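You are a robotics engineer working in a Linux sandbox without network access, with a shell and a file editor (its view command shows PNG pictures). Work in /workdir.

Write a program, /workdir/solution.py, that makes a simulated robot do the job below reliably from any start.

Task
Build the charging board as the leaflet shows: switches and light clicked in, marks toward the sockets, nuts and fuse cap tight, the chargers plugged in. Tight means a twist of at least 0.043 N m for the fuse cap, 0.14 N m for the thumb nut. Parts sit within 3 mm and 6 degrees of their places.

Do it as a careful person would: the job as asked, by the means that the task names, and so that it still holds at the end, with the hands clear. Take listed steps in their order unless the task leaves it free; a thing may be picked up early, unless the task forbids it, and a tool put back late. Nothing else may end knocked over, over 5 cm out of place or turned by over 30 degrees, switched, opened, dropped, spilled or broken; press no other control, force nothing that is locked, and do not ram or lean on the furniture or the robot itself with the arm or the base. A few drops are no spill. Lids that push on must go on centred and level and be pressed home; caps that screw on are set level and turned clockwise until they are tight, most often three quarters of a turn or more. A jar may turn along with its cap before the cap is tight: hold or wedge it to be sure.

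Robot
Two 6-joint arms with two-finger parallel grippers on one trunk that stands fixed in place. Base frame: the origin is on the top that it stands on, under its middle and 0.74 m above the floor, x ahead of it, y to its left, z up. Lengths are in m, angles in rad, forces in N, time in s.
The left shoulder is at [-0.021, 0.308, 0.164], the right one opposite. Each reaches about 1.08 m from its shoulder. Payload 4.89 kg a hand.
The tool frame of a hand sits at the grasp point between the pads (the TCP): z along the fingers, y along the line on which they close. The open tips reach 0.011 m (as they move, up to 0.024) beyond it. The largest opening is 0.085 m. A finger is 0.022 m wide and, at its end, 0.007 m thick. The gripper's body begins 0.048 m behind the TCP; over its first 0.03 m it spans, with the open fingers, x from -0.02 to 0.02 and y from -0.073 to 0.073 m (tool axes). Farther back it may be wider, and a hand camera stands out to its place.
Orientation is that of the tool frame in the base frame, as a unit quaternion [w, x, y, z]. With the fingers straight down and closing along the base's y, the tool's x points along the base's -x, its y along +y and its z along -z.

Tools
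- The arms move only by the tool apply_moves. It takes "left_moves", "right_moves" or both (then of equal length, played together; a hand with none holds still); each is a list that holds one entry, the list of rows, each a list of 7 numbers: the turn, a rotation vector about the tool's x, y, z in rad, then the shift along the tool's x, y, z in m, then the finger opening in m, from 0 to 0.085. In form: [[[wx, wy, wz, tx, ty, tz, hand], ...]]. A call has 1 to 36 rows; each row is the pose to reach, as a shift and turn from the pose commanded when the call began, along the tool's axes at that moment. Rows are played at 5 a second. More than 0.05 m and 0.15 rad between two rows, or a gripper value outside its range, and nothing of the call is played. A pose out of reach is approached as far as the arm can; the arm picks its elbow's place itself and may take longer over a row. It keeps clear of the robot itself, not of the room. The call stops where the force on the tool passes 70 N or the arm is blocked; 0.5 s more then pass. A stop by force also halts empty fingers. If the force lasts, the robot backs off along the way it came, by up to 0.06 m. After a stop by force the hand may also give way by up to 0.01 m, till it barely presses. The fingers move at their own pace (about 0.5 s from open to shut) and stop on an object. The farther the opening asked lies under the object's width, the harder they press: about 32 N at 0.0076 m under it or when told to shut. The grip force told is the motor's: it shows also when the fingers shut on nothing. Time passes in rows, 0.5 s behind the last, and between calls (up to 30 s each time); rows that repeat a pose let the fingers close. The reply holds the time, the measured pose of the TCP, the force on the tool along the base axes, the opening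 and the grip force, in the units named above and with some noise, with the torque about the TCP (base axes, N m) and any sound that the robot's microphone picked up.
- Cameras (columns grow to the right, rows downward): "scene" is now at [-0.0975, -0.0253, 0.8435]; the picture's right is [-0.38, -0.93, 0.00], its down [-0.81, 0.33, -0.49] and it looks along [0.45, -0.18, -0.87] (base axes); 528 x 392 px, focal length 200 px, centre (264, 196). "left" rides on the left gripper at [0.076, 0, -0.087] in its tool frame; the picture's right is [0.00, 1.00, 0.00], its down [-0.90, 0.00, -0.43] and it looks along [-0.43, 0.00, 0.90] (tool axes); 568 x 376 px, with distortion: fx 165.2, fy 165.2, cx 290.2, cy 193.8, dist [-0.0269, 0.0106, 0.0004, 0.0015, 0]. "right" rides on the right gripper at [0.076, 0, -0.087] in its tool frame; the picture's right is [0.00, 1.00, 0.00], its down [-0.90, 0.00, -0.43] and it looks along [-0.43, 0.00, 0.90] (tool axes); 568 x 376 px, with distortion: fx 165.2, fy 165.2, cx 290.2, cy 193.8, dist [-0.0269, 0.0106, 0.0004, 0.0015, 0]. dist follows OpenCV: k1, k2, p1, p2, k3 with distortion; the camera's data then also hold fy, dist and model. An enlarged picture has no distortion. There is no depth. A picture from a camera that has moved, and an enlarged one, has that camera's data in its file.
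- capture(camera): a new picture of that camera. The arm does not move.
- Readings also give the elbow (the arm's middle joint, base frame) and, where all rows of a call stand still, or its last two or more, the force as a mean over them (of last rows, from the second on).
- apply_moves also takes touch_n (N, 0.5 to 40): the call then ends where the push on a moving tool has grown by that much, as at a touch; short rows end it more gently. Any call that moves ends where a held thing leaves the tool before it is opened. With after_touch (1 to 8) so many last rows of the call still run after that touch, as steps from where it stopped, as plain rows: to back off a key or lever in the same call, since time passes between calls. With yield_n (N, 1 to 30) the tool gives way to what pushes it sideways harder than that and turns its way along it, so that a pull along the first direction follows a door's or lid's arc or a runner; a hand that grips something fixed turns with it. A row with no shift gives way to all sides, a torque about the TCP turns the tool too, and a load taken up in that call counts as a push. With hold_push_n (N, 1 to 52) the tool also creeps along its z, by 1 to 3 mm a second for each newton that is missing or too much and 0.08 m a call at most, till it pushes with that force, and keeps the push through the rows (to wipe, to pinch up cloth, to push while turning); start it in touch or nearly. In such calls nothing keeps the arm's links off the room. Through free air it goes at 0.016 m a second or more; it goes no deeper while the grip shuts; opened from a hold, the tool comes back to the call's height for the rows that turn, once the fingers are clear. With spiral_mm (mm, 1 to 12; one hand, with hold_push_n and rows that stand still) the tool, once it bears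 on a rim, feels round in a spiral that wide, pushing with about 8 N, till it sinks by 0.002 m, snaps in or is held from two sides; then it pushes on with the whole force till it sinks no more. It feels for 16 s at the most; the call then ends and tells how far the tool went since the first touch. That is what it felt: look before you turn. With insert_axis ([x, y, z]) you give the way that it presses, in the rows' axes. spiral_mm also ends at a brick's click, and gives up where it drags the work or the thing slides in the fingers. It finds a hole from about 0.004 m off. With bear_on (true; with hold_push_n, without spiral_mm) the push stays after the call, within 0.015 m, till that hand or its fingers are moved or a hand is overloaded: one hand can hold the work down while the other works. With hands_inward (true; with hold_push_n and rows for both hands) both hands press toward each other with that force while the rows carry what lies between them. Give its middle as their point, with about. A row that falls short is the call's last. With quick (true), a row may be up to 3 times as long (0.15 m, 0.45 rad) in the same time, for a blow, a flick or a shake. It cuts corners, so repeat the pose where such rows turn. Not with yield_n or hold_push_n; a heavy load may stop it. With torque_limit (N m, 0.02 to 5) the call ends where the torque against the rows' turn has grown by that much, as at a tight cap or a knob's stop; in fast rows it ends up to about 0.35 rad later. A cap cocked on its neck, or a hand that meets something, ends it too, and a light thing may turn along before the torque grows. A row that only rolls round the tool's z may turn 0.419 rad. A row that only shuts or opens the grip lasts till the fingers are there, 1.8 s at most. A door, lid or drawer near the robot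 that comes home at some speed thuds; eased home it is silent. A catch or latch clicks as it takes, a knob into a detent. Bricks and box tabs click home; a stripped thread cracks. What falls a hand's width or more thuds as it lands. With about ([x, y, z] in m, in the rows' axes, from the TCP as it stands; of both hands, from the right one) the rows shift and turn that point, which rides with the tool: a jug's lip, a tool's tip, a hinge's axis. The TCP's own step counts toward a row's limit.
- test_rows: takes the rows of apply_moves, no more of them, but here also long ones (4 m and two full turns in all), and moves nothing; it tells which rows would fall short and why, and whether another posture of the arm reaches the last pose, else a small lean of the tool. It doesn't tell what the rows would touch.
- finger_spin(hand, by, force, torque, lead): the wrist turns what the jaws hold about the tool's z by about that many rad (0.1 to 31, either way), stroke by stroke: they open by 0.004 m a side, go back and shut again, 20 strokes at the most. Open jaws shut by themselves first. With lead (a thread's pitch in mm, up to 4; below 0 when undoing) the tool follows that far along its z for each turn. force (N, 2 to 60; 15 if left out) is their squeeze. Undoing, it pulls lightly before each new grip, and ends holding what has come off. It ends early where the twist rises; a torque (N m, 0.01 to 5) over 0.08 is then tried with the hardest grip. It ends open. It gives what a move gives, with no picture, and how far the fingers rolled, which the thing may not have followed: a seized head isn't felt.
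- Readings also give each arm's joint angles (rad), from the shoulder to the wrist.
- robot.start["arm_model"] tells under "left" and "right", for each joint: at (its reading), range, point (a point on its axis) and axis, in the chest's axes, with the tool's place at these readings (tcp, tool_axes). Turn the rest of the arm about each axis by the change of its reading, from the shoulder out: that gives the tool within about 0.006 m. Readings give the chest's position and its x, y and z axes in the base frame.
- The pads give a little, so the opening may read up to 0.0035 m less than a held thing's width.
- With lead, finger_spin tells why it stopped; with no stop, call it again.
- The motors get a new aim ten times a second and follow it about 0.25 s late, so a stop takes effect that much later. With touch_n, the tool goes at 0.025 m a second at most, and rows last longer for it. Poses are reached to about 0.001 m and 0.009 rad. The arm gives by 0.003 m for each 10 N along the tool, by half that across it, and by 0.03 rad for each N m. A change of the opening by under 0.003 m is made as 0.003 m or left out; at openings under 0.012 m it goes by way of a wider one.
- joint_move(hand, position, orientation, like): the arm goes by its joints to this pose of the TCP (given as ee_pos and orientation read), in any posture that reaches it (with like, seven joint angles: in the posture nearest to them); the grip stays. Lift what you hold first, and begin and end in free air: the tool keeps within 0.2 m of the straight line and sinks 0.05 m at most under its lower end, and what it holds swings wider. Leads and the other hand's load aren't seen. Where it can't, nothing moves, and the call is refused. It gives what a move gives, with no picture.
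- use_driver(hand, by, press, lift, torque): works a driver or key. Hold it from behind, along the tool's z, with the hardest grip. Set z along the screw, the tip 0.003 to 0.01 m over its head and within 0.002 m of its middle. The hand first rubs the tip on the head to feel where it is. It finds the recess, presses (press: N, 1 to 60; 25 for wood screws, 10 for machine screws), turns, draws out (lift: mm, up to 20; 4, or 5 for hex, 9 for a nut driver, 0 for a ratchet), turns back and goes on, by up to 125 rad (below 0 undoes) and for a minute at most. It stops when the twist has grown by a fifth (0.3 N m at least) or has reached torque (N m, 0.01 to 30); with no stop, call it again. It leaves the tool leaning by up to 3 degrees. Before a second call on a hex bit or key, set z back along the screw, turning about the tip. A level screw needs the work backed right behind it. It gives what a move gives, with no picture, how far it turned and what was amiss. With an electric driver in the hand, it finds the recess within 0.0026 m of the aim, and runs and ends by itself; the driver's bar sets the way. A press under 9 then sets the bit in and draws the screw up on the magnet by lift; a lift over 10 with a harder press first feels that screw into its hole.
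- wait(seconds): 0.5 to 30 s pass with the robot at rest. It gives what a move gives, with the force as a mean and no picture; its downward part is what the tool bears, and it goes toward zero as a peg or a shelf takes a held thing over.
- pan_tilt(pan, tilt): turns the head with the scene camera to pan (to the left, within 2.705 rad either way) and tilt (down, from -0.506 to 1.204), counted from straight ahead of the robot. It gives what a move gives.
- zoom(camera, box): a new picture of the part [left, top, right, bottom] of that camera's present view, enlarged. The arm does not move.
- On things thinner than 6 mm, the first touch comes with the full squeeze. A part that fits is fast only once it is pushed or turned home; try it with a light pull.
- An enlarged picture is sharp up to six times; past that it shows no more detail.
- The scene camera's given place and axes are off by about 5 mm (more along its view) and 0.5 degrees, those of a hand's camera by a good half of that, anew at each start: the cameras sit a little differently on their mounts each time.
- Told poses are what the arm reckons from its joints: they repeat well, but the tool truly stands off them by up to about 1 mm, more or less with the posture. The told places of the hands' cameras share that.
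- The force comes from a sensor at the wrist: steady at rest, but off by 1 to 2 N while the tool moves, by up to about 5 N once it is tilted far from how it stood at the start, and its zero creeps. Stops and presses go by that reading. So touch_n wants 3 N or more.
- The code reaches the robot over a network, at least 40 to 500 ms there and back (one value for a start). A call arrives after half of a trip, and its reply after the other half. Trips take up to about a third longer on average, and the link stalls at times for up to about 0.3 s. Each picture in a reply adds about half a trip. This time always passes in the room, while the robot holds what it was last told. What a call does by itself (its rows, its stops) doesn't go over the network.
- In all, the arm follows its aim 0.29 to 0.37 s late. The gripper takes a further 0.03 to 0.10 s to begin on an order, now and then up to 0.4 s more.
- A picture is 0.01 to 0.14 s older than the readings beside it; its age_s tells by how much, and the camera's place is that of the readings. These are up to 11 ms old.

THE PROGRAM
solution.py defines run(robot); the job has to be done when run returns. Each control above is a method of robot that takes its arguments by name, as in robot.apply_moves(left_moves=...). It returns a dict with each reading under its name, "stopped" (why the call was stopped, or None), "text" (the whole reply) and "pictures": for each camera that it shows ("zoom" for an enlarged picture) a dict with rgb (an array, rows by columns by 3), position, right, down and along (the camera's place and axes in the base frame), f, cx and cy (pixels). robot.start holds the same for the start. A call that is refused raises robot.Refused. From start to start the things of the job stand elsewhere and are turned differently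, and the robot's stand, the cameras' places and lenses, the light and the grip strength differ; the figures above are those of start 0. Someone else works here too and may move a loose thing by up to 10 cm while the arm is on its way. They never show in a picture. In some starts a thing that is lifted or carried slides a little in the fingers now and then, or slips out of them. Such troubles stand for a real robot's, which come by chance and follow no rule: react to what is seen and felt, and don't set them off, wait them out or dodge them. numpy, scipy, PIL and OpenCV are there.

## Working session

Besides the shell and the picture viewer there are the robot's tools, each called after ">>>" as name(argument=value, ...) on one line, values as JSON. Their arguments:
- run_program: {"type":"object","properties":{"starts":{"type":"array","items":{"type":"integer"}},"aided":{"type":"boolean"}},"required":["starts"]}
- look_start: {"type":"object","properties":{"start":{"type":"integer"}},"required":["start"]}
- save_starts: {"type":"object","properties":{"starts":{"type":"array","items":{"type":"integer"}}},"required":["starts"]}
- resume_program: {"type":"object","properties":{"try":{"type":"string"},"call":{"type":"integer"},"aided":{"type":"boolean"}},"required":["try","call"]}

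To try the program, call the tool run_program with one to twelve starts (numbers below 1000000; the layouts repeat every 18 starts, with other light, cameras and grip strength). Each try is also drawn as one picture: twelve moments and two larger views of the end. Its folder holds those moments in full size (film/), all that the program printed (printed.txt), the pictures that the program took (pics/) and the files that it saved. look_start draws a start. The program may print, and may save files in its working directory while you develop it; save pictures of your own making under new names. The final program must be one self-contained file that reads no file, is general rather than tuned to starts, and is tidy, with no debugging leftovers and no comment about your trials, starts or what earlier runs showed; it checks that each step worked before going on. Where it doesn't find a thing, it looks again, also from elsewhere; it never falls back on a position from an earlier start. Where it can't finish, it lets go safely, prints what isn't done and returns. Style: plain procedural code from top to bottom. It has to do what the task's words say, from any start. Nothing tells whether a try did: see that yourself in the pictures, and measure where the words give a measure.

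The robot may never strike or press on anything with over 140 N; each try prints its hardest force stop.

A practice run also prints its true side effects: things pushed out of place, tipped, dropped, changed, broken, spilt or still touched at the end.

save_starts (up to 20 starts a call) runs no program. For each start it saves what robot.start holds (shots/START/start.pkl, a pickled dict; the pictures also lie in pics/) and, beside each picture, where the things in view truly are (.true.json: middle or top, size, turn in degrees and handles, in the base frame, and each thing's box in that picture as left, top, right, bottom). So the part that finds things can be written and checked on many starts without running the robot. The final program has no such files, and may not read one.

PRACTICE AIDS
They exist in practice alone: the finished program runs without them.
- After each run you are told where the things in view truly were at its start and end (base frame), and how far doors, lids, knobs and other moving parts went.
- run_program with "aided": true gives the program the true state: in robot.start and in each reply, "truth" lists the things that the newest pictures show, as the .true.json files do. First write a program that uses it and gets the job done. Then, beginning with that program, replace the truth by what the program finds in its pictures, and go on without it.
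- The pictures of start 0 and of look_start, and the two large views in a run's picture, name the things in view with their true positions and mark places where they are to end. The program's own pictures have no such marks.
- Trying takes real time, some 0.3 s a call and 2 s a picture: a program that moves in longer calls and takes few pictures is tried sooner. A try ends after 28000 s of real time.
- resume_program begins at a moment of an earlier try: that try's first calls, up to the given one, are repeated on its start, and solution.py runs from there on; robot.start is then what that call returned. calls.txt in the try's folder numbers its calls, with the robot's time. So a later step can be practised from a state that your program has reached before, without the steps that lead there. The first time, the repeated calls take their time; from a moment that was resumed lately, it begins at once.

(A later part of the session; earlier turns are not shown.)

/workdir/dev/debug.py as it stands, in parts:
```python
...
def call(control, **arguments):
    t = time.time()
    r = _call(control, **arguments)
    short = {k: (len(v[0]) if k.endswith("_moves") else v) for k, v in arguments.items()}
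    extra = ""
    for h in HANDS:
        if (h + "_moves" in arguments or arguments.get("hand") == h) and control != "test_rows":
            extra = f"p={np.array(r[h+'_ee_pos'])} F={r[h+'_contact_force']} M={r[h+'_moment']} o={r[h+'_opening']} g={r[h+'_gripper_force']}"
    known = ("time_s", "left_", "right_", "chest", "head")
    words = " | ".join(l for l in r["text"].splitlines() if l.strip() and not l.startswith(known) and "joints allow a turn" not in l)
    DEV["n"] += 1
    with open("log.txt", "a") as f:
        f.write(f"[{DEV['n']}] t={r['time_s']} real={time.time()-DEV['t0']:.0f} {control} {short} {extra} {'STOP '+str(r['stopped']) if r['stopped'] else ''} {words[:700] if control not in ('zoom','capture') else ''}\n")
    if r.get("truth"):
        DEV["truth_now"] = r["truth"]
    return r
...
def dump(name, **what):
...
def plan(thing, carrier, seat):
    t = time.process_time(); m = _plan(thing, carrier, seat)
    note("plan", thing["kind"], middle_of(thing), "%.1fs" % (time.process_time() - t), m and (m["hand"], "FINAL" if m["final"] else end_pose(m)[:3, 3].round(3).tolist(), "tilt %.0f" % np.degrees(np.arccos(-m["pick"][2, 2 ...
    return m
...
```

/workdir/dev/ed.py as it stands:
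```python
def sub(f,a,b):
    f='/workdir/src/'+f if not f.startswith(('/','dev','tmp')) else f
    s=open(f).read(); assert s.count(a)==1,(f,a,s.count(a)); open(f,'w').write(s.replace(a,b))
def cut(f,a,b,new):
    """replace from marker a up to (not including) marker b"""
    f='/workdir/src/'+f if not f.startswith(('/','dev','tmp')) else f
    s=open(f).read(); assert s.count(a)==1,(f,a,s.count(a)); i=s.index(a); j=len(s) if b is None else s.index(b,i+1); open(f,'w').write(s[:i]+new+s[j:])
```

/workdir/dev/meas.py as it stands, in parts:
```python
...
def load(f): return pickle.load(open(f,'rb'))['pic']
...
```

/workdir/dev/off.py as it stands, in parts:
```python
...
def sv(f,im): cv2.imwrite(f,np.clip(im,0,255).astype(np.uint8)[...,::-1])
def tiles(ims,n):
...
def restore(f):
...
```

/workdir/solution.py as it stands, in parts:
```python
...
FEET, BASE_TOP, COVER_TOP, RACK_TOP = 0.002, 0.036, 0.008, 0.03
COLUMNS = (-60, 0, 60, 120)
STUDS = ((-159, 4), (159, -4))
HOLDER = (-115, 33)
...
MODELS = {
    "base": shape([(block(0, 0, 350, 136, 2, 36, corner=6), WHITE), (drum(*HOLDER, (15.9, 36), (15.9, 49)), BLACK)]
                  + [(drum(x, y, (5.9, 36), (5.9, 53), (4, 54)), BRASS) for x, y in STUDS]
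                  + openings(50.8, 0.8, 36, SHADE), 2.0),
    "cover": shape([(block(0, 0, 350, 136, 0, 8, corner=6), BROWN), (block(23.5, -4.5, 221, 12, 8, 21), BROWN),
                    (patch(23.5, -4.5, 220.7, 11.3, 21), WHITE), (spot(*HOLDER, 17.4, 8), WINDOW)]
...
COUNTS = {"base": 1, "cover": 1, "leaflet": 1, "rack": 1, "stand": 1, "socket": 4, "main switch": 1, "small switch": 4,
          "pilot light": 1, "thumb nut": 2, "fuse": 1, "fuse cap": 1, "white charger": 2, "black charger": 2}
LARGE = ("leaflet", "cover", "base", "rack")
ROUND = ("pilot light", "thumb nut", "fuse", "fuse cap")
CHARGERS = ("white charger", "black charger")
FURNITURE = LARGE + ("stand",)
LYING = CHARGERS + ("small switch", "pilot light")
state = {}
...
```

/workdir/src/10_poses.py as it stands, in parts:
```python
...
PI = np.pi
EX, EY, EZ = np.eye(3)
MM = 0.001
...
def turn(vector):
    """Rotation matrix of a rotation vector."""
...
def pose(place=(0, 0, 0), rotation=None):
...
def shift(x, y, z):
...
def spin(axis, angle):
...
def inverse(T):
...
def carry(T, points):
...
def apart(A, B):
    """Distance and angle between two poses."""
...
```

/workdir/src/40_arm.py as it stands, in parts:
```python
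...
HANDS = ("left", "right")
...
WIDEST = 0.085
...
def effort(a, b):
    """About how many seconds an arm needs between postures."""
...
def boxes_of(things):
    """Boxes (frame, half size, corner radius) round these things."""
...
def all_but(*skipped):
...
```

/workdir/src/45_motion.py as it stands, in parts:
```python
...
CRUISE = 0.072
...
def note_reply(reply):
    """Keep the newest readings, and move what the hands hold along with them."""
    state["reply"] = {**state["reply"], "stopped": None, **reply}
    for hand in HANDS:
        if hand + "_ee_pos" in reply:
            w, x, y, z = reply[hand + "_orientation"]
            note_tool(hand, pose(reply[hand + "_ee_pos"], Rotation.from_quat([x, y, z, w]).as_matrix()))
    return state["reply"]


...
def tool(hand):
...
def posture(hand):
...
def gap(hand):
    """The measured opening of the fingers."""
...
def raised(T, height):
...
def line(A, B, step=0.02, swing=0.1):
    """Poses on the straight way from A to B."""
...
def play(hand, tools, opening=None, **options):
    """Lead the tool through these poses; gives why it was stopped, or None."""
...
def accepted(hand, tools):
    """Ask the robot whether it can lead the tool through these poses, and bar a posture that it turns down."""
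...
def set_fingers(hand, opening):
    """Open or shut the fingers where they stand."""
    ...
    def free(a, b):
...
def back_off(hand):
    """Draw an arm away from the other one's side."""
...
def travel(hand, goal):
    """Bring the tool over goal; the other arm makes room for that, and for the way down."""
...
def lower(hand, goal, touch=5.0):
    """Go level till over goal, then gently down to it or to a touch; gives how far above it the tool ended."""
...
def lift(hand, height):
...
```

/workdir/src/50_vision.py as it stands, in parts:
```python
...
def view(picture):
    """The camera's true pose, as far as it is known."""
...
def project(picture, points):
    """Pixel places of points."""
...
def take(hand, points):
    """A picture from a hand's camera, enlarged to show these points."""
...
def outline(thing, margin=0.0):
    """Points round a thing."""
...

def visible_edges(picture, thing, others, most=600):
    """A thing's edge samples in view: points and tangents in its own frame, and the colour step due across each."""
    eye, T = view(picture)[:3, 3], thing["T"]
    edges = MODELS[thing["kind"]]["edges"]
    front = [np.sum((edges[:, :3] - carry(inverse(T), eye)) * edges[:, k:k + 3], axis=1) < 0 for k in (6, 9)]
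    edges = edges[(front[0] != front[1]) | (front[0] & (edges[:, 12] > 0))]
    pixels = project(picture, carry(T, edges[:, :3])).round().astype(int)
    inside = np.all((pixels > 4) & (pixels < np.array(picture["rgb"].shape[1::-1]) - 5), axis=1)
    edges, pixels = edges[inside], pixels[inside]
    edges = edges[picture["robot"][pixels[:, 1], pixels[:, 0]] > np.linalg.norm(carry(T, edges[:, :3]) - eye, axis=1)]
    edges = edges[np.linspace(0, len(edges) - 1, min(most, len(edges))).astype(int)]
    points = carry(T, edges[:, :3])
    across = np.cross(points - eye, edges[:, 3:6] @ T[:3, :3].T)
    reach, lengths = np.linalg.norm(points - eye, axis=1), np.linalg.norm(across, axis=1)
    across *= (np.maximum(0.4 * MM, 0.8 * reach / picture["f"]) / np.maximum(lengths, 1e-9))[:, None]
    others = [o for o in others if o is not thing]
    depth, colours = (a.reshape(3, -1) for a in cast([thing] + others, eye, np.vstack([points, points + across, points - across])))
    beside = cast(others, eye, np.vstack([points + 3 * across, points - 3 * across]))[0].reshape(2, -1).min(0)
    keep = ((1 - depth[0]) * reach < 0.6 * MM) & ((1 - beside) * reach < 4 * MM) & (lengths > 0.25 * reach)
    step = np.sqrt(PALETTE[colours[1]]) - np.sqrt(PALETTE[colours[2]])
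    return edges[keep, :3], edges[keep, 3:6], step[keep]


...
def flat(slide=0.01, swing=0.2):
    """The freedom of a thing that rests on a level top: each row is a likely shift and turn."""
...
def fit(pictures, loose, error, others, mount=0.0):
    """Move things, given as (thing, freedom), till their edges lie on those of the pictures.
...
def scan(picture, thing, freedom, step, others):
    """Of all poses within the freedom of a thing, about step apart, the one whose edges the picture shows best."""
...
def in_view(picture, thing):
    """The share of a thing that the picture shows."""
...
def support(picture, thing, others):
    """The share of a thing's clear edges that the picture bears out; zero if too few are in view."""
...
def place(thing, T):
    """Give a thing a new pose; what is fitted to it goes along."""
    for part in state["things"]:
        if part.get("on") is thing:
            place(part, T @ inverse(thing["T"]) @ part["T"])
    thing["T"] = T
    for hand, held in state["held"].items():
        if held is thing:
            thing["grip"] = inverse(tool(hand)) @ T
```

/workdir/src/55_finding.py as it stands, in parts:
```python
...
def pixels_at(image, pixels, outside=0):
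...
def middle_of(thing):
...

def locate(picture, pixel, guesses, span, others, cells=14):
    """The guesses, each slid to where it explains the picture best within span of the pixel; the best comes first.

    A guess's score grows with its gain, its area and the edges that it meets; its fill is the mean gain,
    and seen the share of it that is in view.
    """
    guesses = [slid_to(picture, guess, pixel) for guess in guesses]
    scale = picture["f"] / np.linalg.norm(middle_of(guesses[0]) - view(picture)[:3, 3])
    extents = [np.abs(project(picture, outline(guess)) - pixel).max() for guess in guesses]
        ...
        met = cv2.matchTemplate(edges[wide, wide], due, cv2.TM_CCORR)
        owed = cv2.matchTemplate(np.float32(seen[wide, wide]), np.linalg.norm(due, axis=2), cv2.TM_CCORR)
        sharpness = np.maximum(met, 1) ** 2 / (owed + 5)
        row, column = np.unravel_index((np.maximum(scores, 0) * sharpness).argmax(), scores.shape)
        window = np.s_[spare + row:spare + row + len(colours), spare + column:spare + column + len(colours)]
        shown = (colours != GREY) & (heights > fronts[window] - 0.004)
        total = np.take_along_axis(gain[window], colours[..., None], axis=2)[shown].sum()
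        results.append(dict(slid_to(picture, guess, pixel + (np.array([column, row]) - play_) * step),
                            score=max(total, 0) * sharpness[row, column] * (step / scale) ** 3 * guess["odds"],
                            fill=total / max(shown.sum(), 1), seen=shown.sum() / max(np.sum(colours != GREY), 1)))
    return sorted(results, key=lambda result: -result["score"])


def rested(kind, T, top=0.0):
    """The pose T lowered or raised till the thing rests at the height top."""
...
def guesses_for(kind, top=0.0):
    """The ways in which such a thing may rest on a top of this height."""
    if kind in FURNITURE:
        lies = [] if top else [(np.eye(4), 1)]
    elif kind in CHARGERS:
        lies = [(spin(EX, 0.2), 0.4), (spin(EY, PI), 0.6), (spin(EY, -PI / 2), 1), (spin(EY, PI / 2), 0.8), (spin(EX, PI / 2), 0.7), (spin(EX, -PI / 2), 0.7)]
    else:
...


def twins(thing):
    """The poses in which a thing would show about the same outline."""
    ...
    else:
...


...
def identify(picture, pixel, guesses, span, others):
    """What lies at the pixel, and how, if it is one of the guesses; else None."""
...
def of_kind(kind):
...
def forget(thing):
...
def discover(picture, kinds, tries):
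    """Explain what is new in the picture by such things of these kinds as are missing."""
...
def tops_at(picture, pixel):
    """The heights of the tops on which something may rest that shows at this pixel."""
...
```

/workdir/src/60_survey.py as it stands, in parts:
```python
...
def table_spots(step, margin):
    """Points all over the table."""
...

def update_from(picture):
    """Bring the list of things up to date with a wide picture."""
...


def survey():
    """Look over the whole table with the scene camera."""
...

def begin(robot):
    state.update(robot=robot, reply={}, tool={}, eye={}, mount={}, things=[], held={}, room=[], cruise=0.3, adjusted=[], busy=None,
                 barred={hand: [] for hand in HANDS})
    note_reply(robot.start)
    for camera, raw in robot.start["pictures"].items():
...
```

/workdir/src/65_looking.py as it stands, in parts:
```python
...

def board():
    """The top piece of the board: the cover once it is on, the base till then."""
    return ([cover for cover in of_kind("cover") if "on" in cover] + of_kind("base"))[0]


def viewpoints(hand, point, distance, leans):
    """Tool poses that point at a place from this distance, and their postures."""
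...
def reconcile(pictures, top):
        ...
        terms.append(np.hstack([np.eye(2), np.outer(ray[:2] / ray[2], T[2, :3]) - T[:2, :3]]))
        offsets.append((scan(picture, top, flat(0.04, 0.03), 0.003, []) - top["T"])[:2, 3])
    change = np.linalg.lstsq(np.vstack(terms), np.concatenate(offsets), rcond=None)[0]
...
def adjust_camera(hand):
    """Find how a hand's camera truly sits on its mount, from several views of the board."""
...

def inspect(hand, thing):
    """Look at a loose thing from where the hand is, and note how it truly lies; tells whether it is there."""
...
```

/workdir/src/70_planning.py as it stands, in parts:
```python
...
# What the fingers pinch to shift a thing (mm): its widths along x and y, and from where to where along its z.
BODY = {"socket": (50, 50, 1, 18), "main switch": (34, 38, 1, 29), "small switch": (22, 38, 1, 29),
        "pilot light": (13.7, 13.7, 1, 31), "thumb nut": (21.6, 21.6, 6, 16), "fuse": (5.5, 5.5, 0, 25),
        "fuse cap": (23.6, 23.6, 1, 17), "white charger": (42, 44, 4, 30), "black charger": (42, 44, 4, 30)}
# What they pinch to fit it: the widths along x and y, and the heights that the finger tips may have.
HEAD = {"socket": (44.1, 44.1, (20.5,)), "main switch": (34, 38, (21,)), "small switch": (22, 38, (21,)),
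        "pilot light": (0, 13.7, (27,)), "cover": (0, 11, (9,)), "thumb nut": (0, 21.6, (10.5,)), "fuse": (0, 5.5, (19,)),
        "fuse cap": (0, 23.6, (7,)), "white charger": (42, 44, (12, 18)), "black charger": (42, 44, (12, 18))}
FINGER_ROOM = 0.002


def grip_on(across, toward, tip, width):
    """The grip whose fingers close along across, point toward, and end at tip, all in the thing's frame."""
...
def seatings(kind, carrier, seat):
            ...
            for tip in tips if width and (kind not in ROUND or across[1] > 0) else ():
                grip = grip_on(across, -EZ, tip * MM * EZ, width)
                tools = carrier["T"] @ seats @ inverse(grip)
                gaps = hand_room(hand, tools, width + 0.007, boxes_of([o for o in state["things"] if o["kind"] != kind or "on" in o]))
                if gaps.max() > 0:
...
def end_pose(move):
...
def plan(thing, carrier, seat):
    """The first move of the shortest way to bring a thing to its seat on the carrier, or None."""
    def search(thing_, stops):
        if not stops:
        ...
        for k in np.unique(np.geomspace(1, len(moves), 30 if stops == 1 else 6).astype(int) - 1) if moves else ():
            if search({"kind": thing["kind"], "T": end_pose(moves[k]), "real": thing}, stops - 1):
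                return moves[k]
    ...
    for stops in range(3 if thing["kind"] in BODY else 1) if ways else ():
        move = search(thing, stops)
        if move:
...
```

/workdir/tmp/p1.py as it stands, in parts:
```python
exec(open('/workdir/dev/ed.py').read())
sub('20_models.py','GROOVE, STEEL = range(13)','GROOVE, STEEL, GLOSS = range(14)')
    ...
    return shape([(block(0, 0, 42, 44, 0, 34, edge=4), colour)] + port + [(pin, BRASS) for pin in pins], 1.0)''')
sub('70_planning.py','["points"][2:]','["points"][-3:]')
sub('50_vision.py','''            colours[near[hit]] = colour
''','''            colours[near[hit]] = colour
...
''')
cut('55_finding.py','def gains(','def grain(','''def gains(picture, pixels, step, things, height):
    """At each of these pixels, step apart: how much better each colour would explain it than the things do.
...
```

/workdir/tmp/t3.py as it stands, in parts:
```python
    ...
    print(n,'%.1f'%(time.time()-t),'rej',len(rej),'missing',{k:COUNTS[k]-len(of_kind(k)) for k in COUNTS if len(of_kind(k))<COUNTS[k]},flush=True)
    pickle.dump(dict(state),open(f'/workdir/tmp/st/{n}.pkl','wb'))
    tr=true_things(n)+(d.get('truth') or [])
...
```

```bash
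cd /workdir && cat tmp/b1.txt tmp/b2.txt; cat > tmp/t16.py <<'EOF'
exec(open('/workdir/dev/off.py').read())
ims=[]
for f in sorted(glob.glob('runs/016_start5/*_stand.pkl'))[:4]+sorted(glob.glob('runs/016_start5/*_fusecap.pkl'))[:4]:
    d=restore(f); p=d['picture']
    t=of_kind('fuse' if 'stand' in f else 'fuse cap')[0]
    u,v=project(p,middle_of(t)).astype(int); r=110
    im=np.pad(p['rgb'],((r,r),(r,r),(0,0)))[v:v+2*r,u:u+2*r]
    ims.append(cv2.resize(im,(360,360),interpolation=cv2.INTER_CUBIC))
sv('tmp/a.png',tiles(ims,4))
EOF
python tmp/t16.py
```

```text
0 31.0 rej 6 missing {}
  fuse cap       [ 0.6345 -0.3962  0.0095] up [ 0  0 -1] score 3.6 fill 3.25 seen 1.00 sup 0.98 err [-12.  -2.  -0.] dyaw 146 tilt 0
5 30.0 rej 7 missing {}
4 29.2 rej 4 missing {}
  fuse cap       [ 0.2745 -0.4763  0.0095] up [ 0  0 -1] score 2.3 fill 2.64 seen 1.00 sup 1.00 err [ 2.  3. -1.] dyaw -57 tilt 0
6 27.9 rej 3 missing {}
```

View /workdir/tmp/a.png

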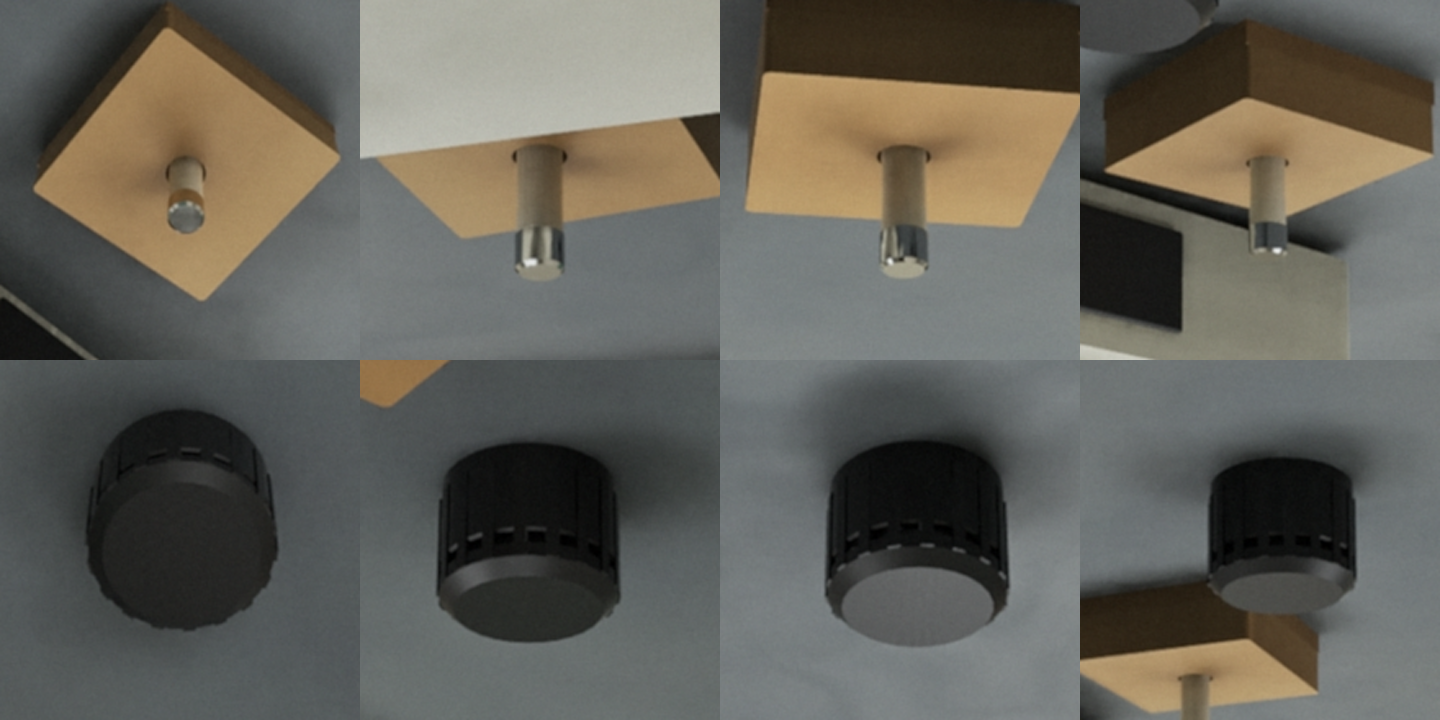

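```bash
cd /workdir && cat > tmp/p2.py <<'EOF'
exec(open('/workdir/dev/ed.py').read())
# ---- odds as a function
sub('55_finding.py','* guess["odds"],','* odds(guess),')
sub('55_finding.py','def locate(','''def odds(thing):
    """How likely it is for a thing to rest as it does."""
    kind, up, raised_up = thing["kind"], thing["T"][2, :3], outline(thing)[:, 2].min() > 0.005
    if up[2] > 0.5:
        return (1 if raised_up else 0.4) if kind in CHARGERS else (0.6 if raised_up else 1)
    if up[2] < -0.5:
        return 0.3
    return (1 if kind in LYING and (kind in ROUND or up[0] > 0.5) else 0.7) * (0.6 if raised_up else 1)


def locate(''')
cut('55_finding.py','''    if kind in FURNITURE:
        lies''','def twins(','''    lies = [np.eye(4), spin(EY, PI), spin(EY, -PI / 2), spin(EX, PI / 2), spin(EY, PI / 2), spin(EX, -PI / 2)]
    lies = lies[:(0 if top else 1) if kind in FURNITURE else 3 if kind in ROUND else 6 if kind in CHARGERS else 4]
    lies = [rested(kind, T, top) for T in lies]
    if kind in CHARGERS:
        lies[0] = shift(0, 0, top) if top == RACK_TOP else rested(kind, spin(EX, 0.2), top)
    yaws = np.linspace(0, 2 * PI, 48 if kind in LARGE else 16, endpoint=False)
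    return [{"kind": kind, "T": spin(EZ, yaw) @ T} for T in lies for yaw in (yaws[:1] if kind in ROUND and abs(T[2, 2]) > 0.9 else yaws)]


''')
# ---- edges of a thing together with what is fitted to it
cut('50_vision.py','def visible_edges(','    front = [','''def parts_on(thing):
    return [part for part in state["things"] if part.get("on") is thing]


def visible_edges(picture, thing, others, most=600):
    """The edge samples in view of a thing and of what is fitted to it.

    Gives points and tangents in the thing's frame, and the colour step that is due across each.
    """
    pieces = []
    for part in [thing] + parts_on(thing):
        points, tangents, step = own_edges(picture, part, others, most if part is thing or part["kind"] in LARGE else most // 6)
        frame = inverse(thing["T"]) @ part["T"]
        pieces.append((carry(frame, points), tangents @ frame[:3, :3].T, step))
    return [np.vstack(piece) for piece in zip(*pieces)]


def own_edges(picture, thing, others, most):
    eye, T = view(picture)[:3, 3], thing["T"]
    edges = MODELS[thing["kind"]]["edges"]
''')
sub('50_vision.py','''    for part in state["things"]:
        if part.get("on") is thing:
            place(part, T @ inverse(thing["T"]) @ part["T"])
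''','''    for part in parts_on(thing):
        place(part, T @ inverse(thing["T"]) @ part["T"])
''')
# ---- looking
cut('65_looking.py','def board():','def viewpoints(','''def board():
    return of_kind("base")[0]


''')
sub('65_looking.py','scan(picture, top, flat(0.04, 0.03), 0.003, [])','scan(picture, top, flat(0.04, 0.03), 0.003, parts_on(top))')
cut('65_looking.py','def inspect(',None,'''def wide_view(hand):
    return take(hand, carry(tool(hand) @ state["eye"][hand], [(-1, -1, 0.1), (1, 1, 0.1)]))


def follow_up(picture, thing, error):
    """Fit a large thing to a picture, also if it is somewhat more than error off; tells whether the picture bears it out."""
    before = thing["T"]
    for slide, swing in ((0, 0), (0.03, 0.15)):
        if slide:
            place(thing, scan(picture, thing, flat(slide, swing), 0.002, state["things"]))
        fit([picture], [(thing, flat())], error, state["things"])
        if support(picture, thing, state["things"]) > 0.6:
            return True
        place(thing, before)
    return False


def inspect(hand, thing):
    """Look at a loose thing from where the hand is, and note how it truly lies; tells whether it is there."""
    thing = thing.get("on", thing)
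    picture = take(hand, outline(thing, 0.04))
    others = all_but(thing, *parts_on(thing))
    for neighbour in others:
        if "on" not in neighbour and neighbour["kind"] != "leaflet" and in_view(picture, neighbour) > 0.4:
            before = neighbour["T"]
            fit([picture], [(neighbour, flat(0.003, 0.03))], 0.003, state["things"])
            if support(picture, neighbour, state["things"]) < 0.75:
                place(neighbour, before)
    pixel = project(picture, middle_of(thing))
    guesses = [guess for top in tops_at(picture, pixel) for guess in guesses_for(thing["kind"], top)]
    found = identify(picture, pixel, guesses + [dict(thing)], 0.02, others)
    if found:
        place(thing, found["T"])
    return bool(found)


def loose(kind):
    """The known things of a kind that are not on the board."""
    return [thing for thing in of_kind(kind) if thing.get("on", thing)["kind"] != "base" or kind == "base"]


def go_and_look(point):
    """Bring the nearer hand's camera over a place, and note what is new there."""
    views = [(effort(stance, posture(hand)) + 5 * T[2, 2] + 10 * (hand not in state["adjusted"]), hand, T) for hand in HANDS
             for T, stance in zip(*viewpoints(hand, point, 0.16, (0, 0.5)))]
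    if views:
        _, hand, goal = min(views, key=lambda choice: choice[0])
        state["opening"][hand] = WIDEST
        travel(hand, goal)
        find_missing(wide_view(hand), 6)


def search(kind):
    """Look for a thing: where one was lost, then over the whole table, then closely from place to place."""
    while state["lost"] and not loose(kind):
        go_and_look(state["lost"].pop())
    if not loose(kind):
        survey()
    spots = table_spots(0.16, 0.05)
    hidden = pixels_at(state["overview"]["robot"], project(state["overview"], spots)[None])[0] < 8.9
    middle = np.mean([thing["T"][:3, 3] for thing in state["things"]] or spots, axis=0)
    for point in spots[np.argsort(np.linalg.norm(spots - middle, axis=1) - 0.25 * hidden)][:24]:
        if loose(kind):
            return
        go_and_look(point)
    if not loose(kind):
        raise LookupError(f"no {kind} is to be found")
''')
cut('60_survey.py','def update_from(','def survey(','''def find_missing(picture, tries):
    """Add what a wide picture shows of the things that are not known yet."""
    for kind in LARGE:
        picture.pop("tones", None)
        discover(picture, [kind], 3)
    picture.pop("tones", None)
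    discover(picture, [kind for kind in COUNTS if kind not in LARGE + ("fuse",)], tries)
    if state["fuse in stand"]:
        for stand in of_kind("stand")[:not of_kind("fuse")]:
            state["things"].append({"kind": "fuse", "T": raised(stand["T"], 0.004), "on": stand})
    else:
        discover(picture, ["fuse"], tries)


def update_from(picture):
    """Bring the list of things up to date with the picture of the whole table."""
    for thing in list(state["things"]):
        if "on" not in thing and thing["kind"] not in ("leaflet", "base") and in_view(picture, thing) > 0.5:
            trial = dict(thing)
            fit([picture], [(trial, flat())], 0.003, all_but(thing))
            if support(picture, trial, all_but(thing)) < 0.5:
                forget(thing)
    find_missing(picture, 14)


''')
sub('60_survey.py','''                 barred={hand: [] for hand in HANDS})
''','''                 barred={hand: [] for hand in HANDS}, lost=[])
    state["fuse in stand"] = True
''')
# ---- planning
cut('70_planning.py','BODY = {','FINGER_ROOM','''BODY = {"socket": (50, 50, 1, 18), "main switch": (34, 38, 1, 29), "small switch": (22, 38, 1, 29),
        "pilot light": (13.7, 13.7, 1, 31), "thumb nut": (22, 22, 7, 17), "fuse": (5.5, 5.5, 0, 25),
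        "fuse cap": (24, 24, 1, 17), "white charger": (42, 44, 4, 30), "black charger": (42, 44, 4, 30)}
# What they pinch to fit it: the widths along x and y, and where the finger tips may end, the best place first.
HEAD = {"socket": (44.1, 44.1, [(0, 0, 20.5)]), "main switch": (34, 38, [(0, 0, 21)]), "small switch": (22, 38, [(0, 0, 21)]),
        "pilot light": (0, 13.7, [(0, 0, 22)]), "cover": (0, 12, [(0, -4.5, 14.3), (25, -4.5, 14.3)]),
        "thumb nut": (0, 22, [(0, 0, 10)]), "fuse": (0, 5.5, [(0, 0, 19)]), "fuse cap": (0, 24, [(0, 0, 7)]),
        **dict.fromkeys(CHARGERS, (42, 44, [(0, 0, 12), (0, 0, 18)]))}
RELEASE = 0.005
''')
sub('70_planning.py','grip_on(across, -EZ, tip * MM * EZ, width)','grip_on(across, -EZ, MM * np.array(tip), width)')
sub('70_planning.py','''width + 0.007, boxes_of([o for o in state["things"] if o["kind"] != kind or "on" in o]))''','''width + RELEASE, boxes_of(all_but(*loose(kind))))''')
sub('70_planning.py','def search(thing_','def first_move(thing_')
sub('70_planning.py','if search({"kind"','if first_move({"kind"')
sub('70_planning.py','move = search(thing, stops)','move = first_move(thing, stops)')
EOF
python tmp/p2.py
cat > src/75_handling.py <<'EOF'


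# ---------------------------------------------------------------- taking and setting down

def look_at(thing, move):
    """Bring a hand over a thing, for this move if there is one, and see how the thing lies; gives the hand."""
    if move:
        hand, goal = move["hand"], raised(move["pick"], 0.03)
    else:
        views = [(effort(stance, posture(hand)) + 5 * T[2, 2], hand, T) for hand in HANDS
                 for T, stance in zip(*viewpoints(hand, middle_of(thing), 0.13, (0, 0.5)))]
        if not views:
            raise RuntimeError(f"no hand gets near the {thing['kind']}")
        _, hand, goal = min(views, key=lambda choice: choice[0])
    if hand not in state["adjusted"]:
        adjust_camera(hand)
    state["opening"][hand] = max(move["opening"], 0.045) if move else WIDEST
    travel(hand, goal)
    if not inspect(hand, thing):
        lose(thing.get("on", thing))
        raise RuntimeError(f"the {thing['kind']} is not where it was seen")
    return hand


def lose(thing):
    state["lost"].append(middle_of(thing) * (1, 1, 0))
    forget(thing)


def take_up(thing, move, seat):
    """Grip a thing on its way to its seat; gives the move that it was gripped for."""
    for _ in range(4):
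        hand = look_at(thing, move)
        move = plan(thing, board(), seat)
        if not move:
            raise RuntimeError(f"no grip is free on the {thing['kind']}")
        distance, angle = apart(tool(hand), raised(move["pick"], tool(hand)[2, 3] - move["pick"][2, 3]))
        if move["hand"] == hand and distance < 0.02 and angle < 0.3 and accepted(hand, line(tool(hand), move["pick"])):
            break
    else:
        raise RuntimeError(f"the {thing['kind']} looks different from each side")
    state["opening"][hand] = move["opening"]
    if lower(hand, move["pick"]) > 0.003:
        lift(hand, 0.04)
        raise RuntimeError(f"something is in the way at the {thing['kind']}")
    set_fingers(hand, 0)
    if not -0.004 < gap(hand) - move["width"] < 0.002:
        set_fingers(hand, move["opening"])
        lift(hand, 0.04)
        raise RuntimeError(f"the fingers missed the {thing['kind']}")
    grip = move["grip"].copy()
    grip[::2, 3] = (inverse(tool(hand)) @ move["pick"] @ grip)[::2, 3]
    if thing.pop("on", None):
        state["fuse in stand"] = False
    thing.update(grip=grip, T=tool(hand) @ grip, move=move)
    state["held"][hand] = thing
    fit([take(hand, outline(thing, 0.015))], [(thing, in_hand(hand, 0.0001, 0.004))], 0.002, all_but(thing))
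    return move


def still_held(hand):
    return gap(hand) > 0.6 * state["held"][hand]["move"]["width"]


def let_go(hand, play_):
    """Open the fingers by so much and draw them up off the thing."""
    thing = state["held"].pop(hand)
    set_fingers(hand, max(thing["move"]["width"], gap(hand)) + play_)
    play(hand, line(tool(hand), raised(tool(hand), 0.045)))


def in_hand(hand, slide, swing):
    """The freedom of a held thing, which may have slid and swung between the pads."""
    return np.diag([max(slide, 0.002), 0.001, slide, 0.003, swing, 0.005]) @ np.kron(np.eye(2), tool(hand)[:3, :3].T)


def sight(hand, move):
    """Look at the held thing and at what it goes onto, and note how both truly lie."""
    thing, carrier = state["held"][hand], move["carrier"]
    picture = take(hand, np.vstack([outline(thing, 0.015), outline(dict(thing, T=end_pose(move)), 0.035)]))
    if not still_held(hand):
        raise RuntimeError(f"the {thing['kind']} has slipped out")
    before, others = thing["T"], all_but(thing)
    fit([picture], [(thing, in_hand(hand, 0.0001, 0.004))], 0.002, others)
    if apart(before, thing["T"])[0] > 0.001 or support(picture, thing, others) < 0.6:
        place(thing, before)
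        place(thing, scan(picture, thing, in_hand(hand, 0.012, 0.35)[::2], 0.001, others))
        fit([picture], [(thing, in_hand(hand, 0.003, 0.1))], 0.002, others)
    if carrier and not follow_up(picture, carrier, 0.004):
        raise RuntimeError(f"the {carrier['kind']} is not where it was seen")


def aim(move):
    """The tool's pose with which the held thing is where it is to end."""
    return end_pose(move) @ inverse(state["held"][move["hand"]]["grip"])


def set_down(move):
    """Carry the held thing to its resting place and leave it there."""
    hand = move["hand"]
    travel(hand, aim(move))
    sight(hand, move)
    if lower(hand, raised(aim(move), -0.002), 3.0) > 0.006:
        raise RuntimeError("the resting place is taken")
    thing = state["held"][hand]
    let_go(hand, 0.012)
    place(thing, end_pose(move))


def put_back(hand):
    """Leave what a hand holds where it was taken from, or else on what lies under it."""
    thing = state["held"][hand]
    spot_ = thing["move"]["pick"]
    try:
        if still_held(hand):
            travel(hand, spot_)
    except RuntimeError:
        spot_ = raised(tool(hand), -tool(hand)[2, 3])
    if still_held(hand):
        lower(hand, raised(spot_, -0.002), 3.0)
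    if not still_held(hand):
        lose(thing)
    let_go(hand, 0.012)
EOF
cat > src/80_fitting.py <<'EOF'


# ---------------------------------------------------------------- fitting parts to the board

def height_left(move):
    """How far the held thing stands above its seat."""
    return tool(move["hand"])[2, 3] - aim(move)[2, 3]


def press(hand, force, **options):
    """Push along the fingers; tells whether something clicked."""
    play(hand, [tool(hand)] * 10, hold_push_n=force, **options)
    return "snap" in state["reply"]["text"]


def enter(move, depth):
    """Line the held thing up over its seat, which takes it this deep, and feel it in."""
    hand = move["hand"]
    travel(hand, raised(aim(move), depth + 0.01))
    sight(hand, move)
    for spiral in (3, 4, 5):
        lower(hand, raised(aim(move), depth + 0.003))
        sight(hand, move)
        lower(hand, raised(aim(move), -0.003), 4.0)
        if height_left(move) > depth - 0.003:
            press(hand, 8, spiral_mm=spiral)
        if height_left(move) < depth - 0.003 and still_held(hand):
            return
        lift(hand, 0.008)
    raise RuntimeError(f"the {state['held'][hand]['kind']} does not go in")


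def tighten(hand, torque):
    """Screw the held thing down; tells whether its twist rose to the torque."""
    for _ in range(4):
        reply = call("finger_spin", hand=hand, by=12.0, force=20.0, torque=torque, lead=1.0)
        if reply["stopped"] or "twist" in reply["text"]:
            return True
    return False


def standing_proud(hand, thing, seat):
    """Look at a part on the board: how far its highest point is over its place, or None if it is not seen there."""
    base = board()
    play(hand, line(tool(hand), raised(tool(hand), 0.01)) * 3, 0.06)
    picture = take(hand, outline(thing, 0.03))
    follow_up(picture, base, 0.002)
    place(thing, base["T"] @ seat)
    trial = dict(thing, T=scan(picture, thing, np.array([[0, 0, 0.016, 0, 0, 0]]), 0.0005, all_but(thing)))
    fit([picture], [(trial, np.diag([0.0003, 0.0003, 0.005, 0.01, 0.01, 0.01]))], 0.002, all_but(thing))
    if support(picture, trial, all_but(thing)) < 0.5:
        return None
    return (outline(trial) - outline(thing))[:, 2].max()


def fit_in(move, depth, force, torque):
    """Bring the held thing to its seat and push or screw it home."""
    hand = move["hand"]
    thing = state["held"][hand]
    enter(move, depth)
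    press(hand, force)
    if torque:
        tighten(hand, torque)
    let_go(hand, RELEASE)
    standing_proud(hand, thing, move["target"])
    thing["on"] = board()
EOF
cat > src/90_run.py <<'EOF'


# ---------------------------------------------------------------- the job

# The leaflet's steps: the part, its seat on the base (mm), how deep it goes in (mm), the push (N) and the twist (N m).
STEPS = [("socket", (x, 33, 18), 18, 8, 0) for x in COLUMNS]
STEPS += [("main switch", (-112, -37, 18), 18, 25, 0)] + [("small switch", (x, -37, 18), 18, 25, 0) for x in COLUMNS]
STEPS += [("pilot light", (-157, -45, 18), 18, 22, 0), ("cover", (0, 0, 36), 18, 8, 0)]
STEPS += [("thumb nut", (x, y, 44), 10, 4, 0.2) for x, y in STUDS]
STEPS += [("fuse", (*HOLDER, 33), 16, 4, 0), ("fuse cap", (*HOLDER, 44), 14, 4, 0.07)]
STEPS += [(kind, (x, 33, 48), 22, 30, 0) for kind, x in zip(CHARGERS + CHARGERS[::-1], COLUMNS)]


def choose(kind, seat):
    """The loose thing of this kind to take next, and its first move if one is free."""
    if not loose(kind):
        search(kind)
    things = sorted(loose(kind), key=lambda thing: thing.get("tries", 0) + np.linalg.norm(thing["T"][:3, 3] - board()["T"][:3, 3]))
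    for thing in things:
        move = plan(thing, board(), seat)
        if move:
            return thing, move
    return things[0], None


def do_step(kind, seat, depth, force, torque):
    """Find such a part, turn it upright if need be, and fit it; tells whether that worked."""
    seat = shift(*MM * np.array(seat))
    for _ in range(12):
        thing = {}
        try:
            thing, move = choose(kind, seat)
            move = take_up(thing, move, seat)
            if not move["final"]:
                set_down(move)
                continue
            fit_in(move, depth * MM, force, torque)
            return True
        except (RuntimeError, state["robot"].Refused) as trouble:
            print(f"{kind}: {trouble}")
            thing["tries"] = thing.get("tries", 0) + 1
            for hand in list(state["held"]):
                put_back(hand)
    return False


def run(robot):
    begin(robot)
    search("base")
    for step in STEPS:
        if not do_step(*step):
            break
    for hand in HANDS:
        back_off(hand)
EOF
./build.sh; cat tmp/b1.txt tmp/b2.txt
```

```text
1877 solution.py
0 31.0 rej 6 missing {}
  fuse cap       [ 0.6345 -0.3962  0.0095] up [ 0  0 -1] score 3.6 fill 3.25 seen 1.00 sup 0.98 err [-12.  -2.  -0.] dyaw 146 tilt 0
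5 30.0 rej 7 missing {}
  fuse cap       [ 0.5919 -0.4663  0.0095] up [ 0  0 -1] score 3.6 fill 3.14 seen 1.00 sup 1.00 err [-3. 10. -1.] dyaw 13 tilt 0
  black charger  [ 0.5484 -0.6951  0.0359] up [0 0 1] score 9.3 fill 1.40 seen 0.97 sup 0.89 
7 33.0 rej 8 missing {}
  fuse cap       [ 0.737  -0.2897  0.0095] up [ 0  0 -1] score 3.5 fill 3.18 seen 1.00 sup 1.00 err [ 2. -5. -1.] dyaw -32 tilt 0
  black charger  [ 0.5939 -0.5933  0.0359] up [0 0 1] score 8.5 fill 1.31 seen 0.97 sup 0.80 
8 30.3 rej 3 missing {}
4 29.2 rej 4 missing {}
  fuse cap       [ 0.2745 -0.4763  0.0095] up [ 0  0 -1] score 2.3 fill 2.64 seen 1.00 sup 1.00 err [ 2.  3. -1.] dyaw -57 tilt 0
6 27.9 rej 3 missing {}
  fuse cap       [ 0.6326 -0.6551  0.0095] up [ 0  0 -1] score 3.7 fill 2.88 seen 1.00 sup 1.00 err [-1.  3. -1.] dyaw 10 tilt 0
  small switch   [ 0.1966 -0.4506  0.011 ] up [1 0 0] score 2.4 fill 2.23 seen 0.97 sup 0.68 err [-13.   7.   0.] dyaw -25 tilt 90
10 27.7 rej 3 missing {}
12 28.5 rej 6 missing {}
  fuse cap       [ 0.5488 -0.2425  0.0095] up [ 0  0 -1] score 2.9 fill 3.17 seen 1.00 sup 1.00 err [ 5.  3. -1.] dyaw 151 tilt 0
13 27.9 rej 3 missing {}
```

```bash
cd /workdir && cat > tmp/dry.py <<'EOF'
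exec(open('/workdir/dev/off.py').read())
import os
cv2.setNumThreads(1)
V=os.environ.get('V')
class Fake:
    class Refused(Exception): pass
    def __init__(s): s.T=dict(state['tool']); s.o=dict(state['opening']); s.w=0; s.rows=0
    def reply(s):
        r={'text':'twist snap','stopped':None}
        for h in HANDS:
            x,y,z,w=Rotation.from_matrix(s.T[h][:3,:3]).as_quat(); r.update({h+'_ee_pos':s.T[h][:3,3],h+'_orientation':[w,x,y,z],h+'_opening':s.o[h]})
        return r
    def apply_moves(s,**k):
        for h in HANDS:
            if h+'_moves' in k:
                row=np.array(k[h+'_moves'][0][-1]); s.T[h]=s.T[h]@pose(row[3:6],turn(row[:3])); s.o[h]=row[6] or s.w; s.rows+=len(k[h+'_moves'][0])+3
        return s.reply()
    def test_rows(s,**k): return s.reply()
    def finger_spin(s,**k): return s.reply()
inspect=lambda h,t:True
sight=lambda h,m:None
take=lambda *a:None
fit=lambda *a,**k:None
standing_proud=lambda *a:0
def adjust_camera(h): state['adjusted'].append(h)
def search(kind): raise LookupError('missing '+kind)
_plan=plan
def plan(thing,c,seat):
    t=time.process_time(); key=(id(thing),thing['T'].tobytes(),seat.tobytes(),len(state['barred']['left']),len(state['barred']['right']),thing.get('tries'))
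    if key not in memo:
        m=memo[key]=_plan(thing,c,seat); dt=time.process_time()-t; T['plan']+=dt
        if V or not m or dt>8: print('   plan',thing['kind'],middle_of(thing).round(3),'%.1fs'%dt,m and (m["hand"], "FINAL" if m["final"] else end_pose(m)[:3, 3].round(3).tolist(), "tilt %.0f" % np.degrees(np.arccos(-m["pick"][2, 2].clip(-1, 1))), "up then %.0f" % end_pose(m)[2, 2], "w %.0f o %.0f cost %.1f" % (m["width"] * 1e3, m["opening"] * 1e3, m["cost"])),flush=True)
    m=memo[key]
    if m: state['robot'].w=m['width']
    return m
_travel=travel
def travel(h,g):
    t=time.process_time()
    try: _travel(h,g)
    finally:
        dt=time.process_time()-t; T['travel']+=dt
        if dt>6: print('   travel',h,g[:3,3].round(3),'%.1fs'%dt,flush=True)
_take_up=take_up
def take_up(thing,move,seat):
    if move is None:
        pickle.dump(dict(state={k:v for k,v in state.items() if k!='robot'},thing=thing,seat=seat),open(f'tmp/st/fail_{n}_{thing["kind"].replace(" ","")}.pkl','wb')); raise LookupError('no plan')
    m=_take_up(thing,move,seat); T['picks']+=1; T[m['hand']]+=1; return m
for n in map(int,sys.argv[1:]):
    state.clear(); state.update(pickle.load(open(f'tmp/st/{n}.pkl','rb'))); state.update(cruise=CRUISE,lost=[],busy=None); state['fuse in stand']=True
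    for t in of_kind('fuse cap'): t['T']=shift(*t['T'][:2,3],0)
    state['robot']=Fake(); memo={}; T=dict(plan=0,travel=0,picks=0,left=0,right=0); print('layout',n,flush=True)
    for step in STEPS:
        try: ok=do_step(*step)
        except LookupError as e: ok=False; print('  ',e)
        if not ok:
            print('   FAILED',step,flush=True)
            for t in loose(step[0])[:1]: t['T']=board()['T']@shift(*MM*np.array(step[1])); t['on']=board()
    print('  done',{k:round(v) for k,v in T.items()},'rows s',state['robot'].rows/5,flush=True)
EOF
export OMP_NUM_THREADS=1 OPENBLAS_NUM_THREADS=1; time V=1 python tmp/dry.py 0 2>&1 | cut -c1-200
```

```text
layout 0
   'barred'
   FAILED ('socket', (-60, 33, 18), 18, 8, 0)
   'barred'
   FAILED ('socket', (0, 33, 18), 18, 8, 0)
   'barred'
   FAILED ('socket', (60, 33, 18), 18, 8, 0)
   'barred'
   FAILED ('socket', (120, 33, 18), 18, 8, 0)
   'barred'
   FAILED ('main switch', (-112, -37, 18), 18, 25, 0)
   'barred'
   FAILED ('small switch', (-60, -37, 18), 18, 25, 0)
   'barred'
   FAILED ('small switch', (0, -37, 18), 18, 25, 0)
   'barred'
   FAILED ('small switch', (60, -37, 18), 18, 25, 0)
   'barred'
   FAILED ('small switch', (120, -37, 18), 18, 25, 0)
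   'barred'
   FAILED ('pilot light', (-157, -45, 18), 18, 22, 0)
   'barred'
   FAILED ('cover', (0, 0, 36), 18, 8, 0)
   'barred'
   FAILED ('thumb nut', (-159, 4, 44), 10, 4, 0.2)
   'barred'
   FAILED ('thumb nut', (159, -4, 44), 10, 4, 0.2)
   'barred'
   FAILED ('fuse', (-115, 33, 33), 16, 4, 0)
   'barred'
   FAILED ('fuse cap', (-115, 33, 44), 14, 4, 0.07)
   'barred'
   FAILED ('white charger', (-60, 33, 48), 22, 30, 0)
   'barred'
   FAILED ('black charger', (0, 33, 48), 22, 30, 0)
   'barred'
   FAILED ('black charger', (60, 33, 48), 22, 30, 0)
   'barred'
   FAILED ('white charger', (120, 33, 48), 22, 30, 0)
  done {'plan': 0, 'travel': 0, 'picks': 0, 'left': 0, 'right': 0} rows s 0.0
real	0m1.088s
user	0m0.589s
sys	0m0.032s
```

```bash
cd /workdir && sed -i "s/state.update(cruise=CRUISE,lost=\[\],busy=None)/state.update(cruise=CRUISE,lost=[],busy=None,barred={h:[] for h in HANDS},adjusted=[])/; s/LookupError/EOFError/g" tmp/dry.py && export OMP_NUM_THREADS=1 OPENBLAS_NUM_THREADS=1; time V=1 python tmp/dry.py 0 2>&1 | cut -c1-200; cat tmp/b1.txt tmp/b2.txt | grep -v "fuse cap  "
```

```text
layout 0
   plan socket [ 0.152 -0.349  0.015] 0.6s ('left', [0.14, -0.12, 0.0], 'tilt 29', 'up then 1', 'w 50 o 66 cost 8.4')
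   plan socket [ 0.195 -0.199  0.015] 0.1s ('left', 'FINAL', 'tilt 0', 'up then 1', 'w 44 o 60 cost 9.8')
   plan socket [ 0.14  -0.12   0.015] 0.1s ('left', 'FINAL', 'tilt 0', 'up then 1', 'w 44 o 60 cost 10.6')
   plan socket [ 0.049 -0.136  0.015] 0.1s ('left', 'FINAL', 'tilt 0', 'up then 1', 'w 44 o 60 cost 15.7')
   plan socket [0.399 0.073 0.015] 0.1s ('right', 'FINAL', 'tilt 0', 'up then 1', 'w 44 o 60 cost 17.6')
   plan main switch [ 0.098 -0.225  0.017] 0.1s ('left', 'FINAL', 'tilt 0', 'up then 1', 'w 34 o 50 cost 16.9')
   plan small switch [ 0.255 -0.398  0.011] 1.9s ('left', [0.18, -0.2, 0.011], 'tilt 0', 'up then 0', 'w 38 o 54 cost 1.4')
   plan small switch [ 0.187 -0.184  0.011] 1.1s ('left', [0.18, -0.16, 0.0], 'tilt 45', 'up then 1', 'w 38 o 54 cost 3.9')
   plan small switch [ 0.18  -0.16   0.017] 0.1s ('left', 'FINAL', 'tilt 0', 'up then 1', 'w 38 o 54 cost 9.4')
   plan small switch [ 0.242 -0.117  0.011] 1.0s ('left', [0.22, -0.16, 0.0], 'tilt 45', 'up then 1', 'w 38 o 54 cost 4.9')
   plan small switch [ 0.22  -0.16   0.017] 0.1s ('left', 'FINAL', 'tilt 0', 'up then 1', 'w 38 o 54 cost 14.1')
   plan small switch [ 0.302 -0.026  0.011] 0.9s ('left', [0.26, -0.08, 0.0], 'tilt 45', 'up then 1', 'w 38 o 54 cost 6.1')
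   plan small switch [ 0.26  -0.08   0.017] 0.1s ('right', 'FINAL', 'tilt 0', 'up then 1', 'w 38 o 54 cost 17.0')
   plan small switch [ 0.21  -0.021  0.011] 1.1s ('right', [0.38, -0.56, 0.0], 'tilt 60', 'up then 1', 'w 38 o 54 cost 6.0')
   plan small switch [ 0.38  -0.56   0.017] 0.1s ('right', 'FINAL', 'tilt 0', 'up then 1', 'w 22 o 38 cost 10.7')
   plan pilot light [ 0.684 -0.334  0.007] 1.9s ('right', [0.22, -0.16, 0.007], 'tilt 0', 'up then 0', 'w 14 o 30 cost 4.9')
   plan pilot light [ 0.213 -0.144  0.007] 0.8s ('right', [0.26, -0.12, 0.0], 'tilt 60', 'up then 1', 'w 14 o 30 cost 6.2')
   plan pilot light [ 0.26  -0.12   0.017] 0.0s ('left', 'FINAL', 'tilt 0', 'up then 1', 'w 14 o 30 cost 12.7')
   plan cover [ 0.481 -0.207  0.011] 0.0s ('left', 'FINAL', 'tilt 0', 'up then 1', 'w 12 o 28 cost 10.9')
   plan thumb nut [ 0.371 -0.5    0.009] 0.0s ('right', 'FINAL', 'tilt 0', 'up then 1', 'w 22 o 38 cost 11.3')
   plan thumb nut [ 0.491 -0.558  0.009] 0.0s ('right', 'FINAL', 'tilt 0', 'up then 1', 'w 22 o 38 cost 5.5')
   plan fuse [ 0.512 -0.505  0.016] 0.0s ('right', 'FINAL', 'tilt 0', 'up then 1', 'w 6 o 22 cost 6.3')
   plan fuse cap [ 0.635 -0.396  0.01 ] 0.0s ('right', 'FINAL', 'tilt 0', 'up then 1', 'w 24 o 40 cost 5.0')
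   plan white charger [ 0.601 -0.46   0.021] 0.3s ('right', [0.643, -0.52, 0.03], 'tilt 30', 'up then 1', 'w 44 o 60 cost 7.2')
   plan white charger [ 0.643 -0.52   0.036] 0.1s ('right', 'FINAL', 'tilt 0', 'up then 1', 'w 42 o 58 cost 9.2')
   plan black charger [ 0.238 -0.486  0.021] 1.3s ('right', [0.38, -0.16, 0.021], 'tilt 29', 'up then 0', 'w 44 o 60 cost 5.2')
   plan black charger [ 0.382 -0.165  0.021] 0.3s ('right', [0.643, -0.52, 0.03], 'tilt 30', 'up then 1', 'w 44 o 60 cost 7.8')
   plan black charger [ 0.311 -0.65   0.021] 0.5s ('right', [0.56, -0.607, 0.03], 'tilt 45', 'up then 1', 'w 44 o 60 cost 7.0')
   plan black charger [ 0.56  -0.607  0.036] 0.1s ('right', 'FINAL', 'tilt 0', 'up then 1', 'w 44 o 60 cost 8.9')
   plan black charger [ 0.643 -0.52   0.036] 0.1s ('right', 'FINAL', 'tilt 0', 'up then 1', 'w 44 o 60 cost 9.9')
   plan white charger [ 0.626 -0.683  0.021] 0.4s ('right', [0.632, -0.537, 0.03], 'tilt 38', 'up then 1', 'w 44 o 60 cost 4.3')
   plan white charger [ 0.632 -0.537  0.036] 0.1s ('right', 'FINAL', 'tilt 0', 'up then 1', 'w 44 o 60 cost 6.2')
  done {'plan': 13, 'travel': 4, 'picks': 32, 'left': 13, 'right': 19} rows s 562.6
0 31.0 rej 6 missing {}
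5 30.0 rej 7 missing {}
  black charger  [ 0.5484 -0.6951  0.0359] up [0 0 1] score 9.3 fill 1.40 seen 0.97 sup 0.89 
7 33.0 rej 8 missing {}
  black charger  [ 0.5939 -0.5933  0.0359] up [0 0 1] score 8.5 fill 1.31 seen 0.97 sup 0.80 
8 30.3 rej 3 missing {}
9 36.6 rej 14 missing {'socket': 1, 'main switch': 1}
  small switch   [0.5755 0.4467 0.011 ] up [-1  0  0] score 4.7 fill 2.47 seen 0.86 sup 0.87 err [ 2. -1.  0.] dyaw 155 tilt 90
  white charger  [0.1045 0.1304 0.0359] up [0 0 1] score 13.3 fill 1.60 seen 1.00 sup 1.00 
11 36.3 rej 4 missing {}
4 29.2 rej 4 missing {}
6 27.9 rej 3 missing {}
  small switch   [ 0.1966 -0.4506  0.011 ] up [1 0 0] score 2.4 fill 2.23 seen 0.97 sup 0.68 err [-13.   7.   0.] dyaw -25 tilt 90
10 27.7 rej 3 missing {}
12 28.5 rej 6 missing {}
13 27.9 rej 3 missing {}
14 31.6 rej 4 missing {}
real	0m26.221s
user	0m18.460s
sys	0m0.139s
```

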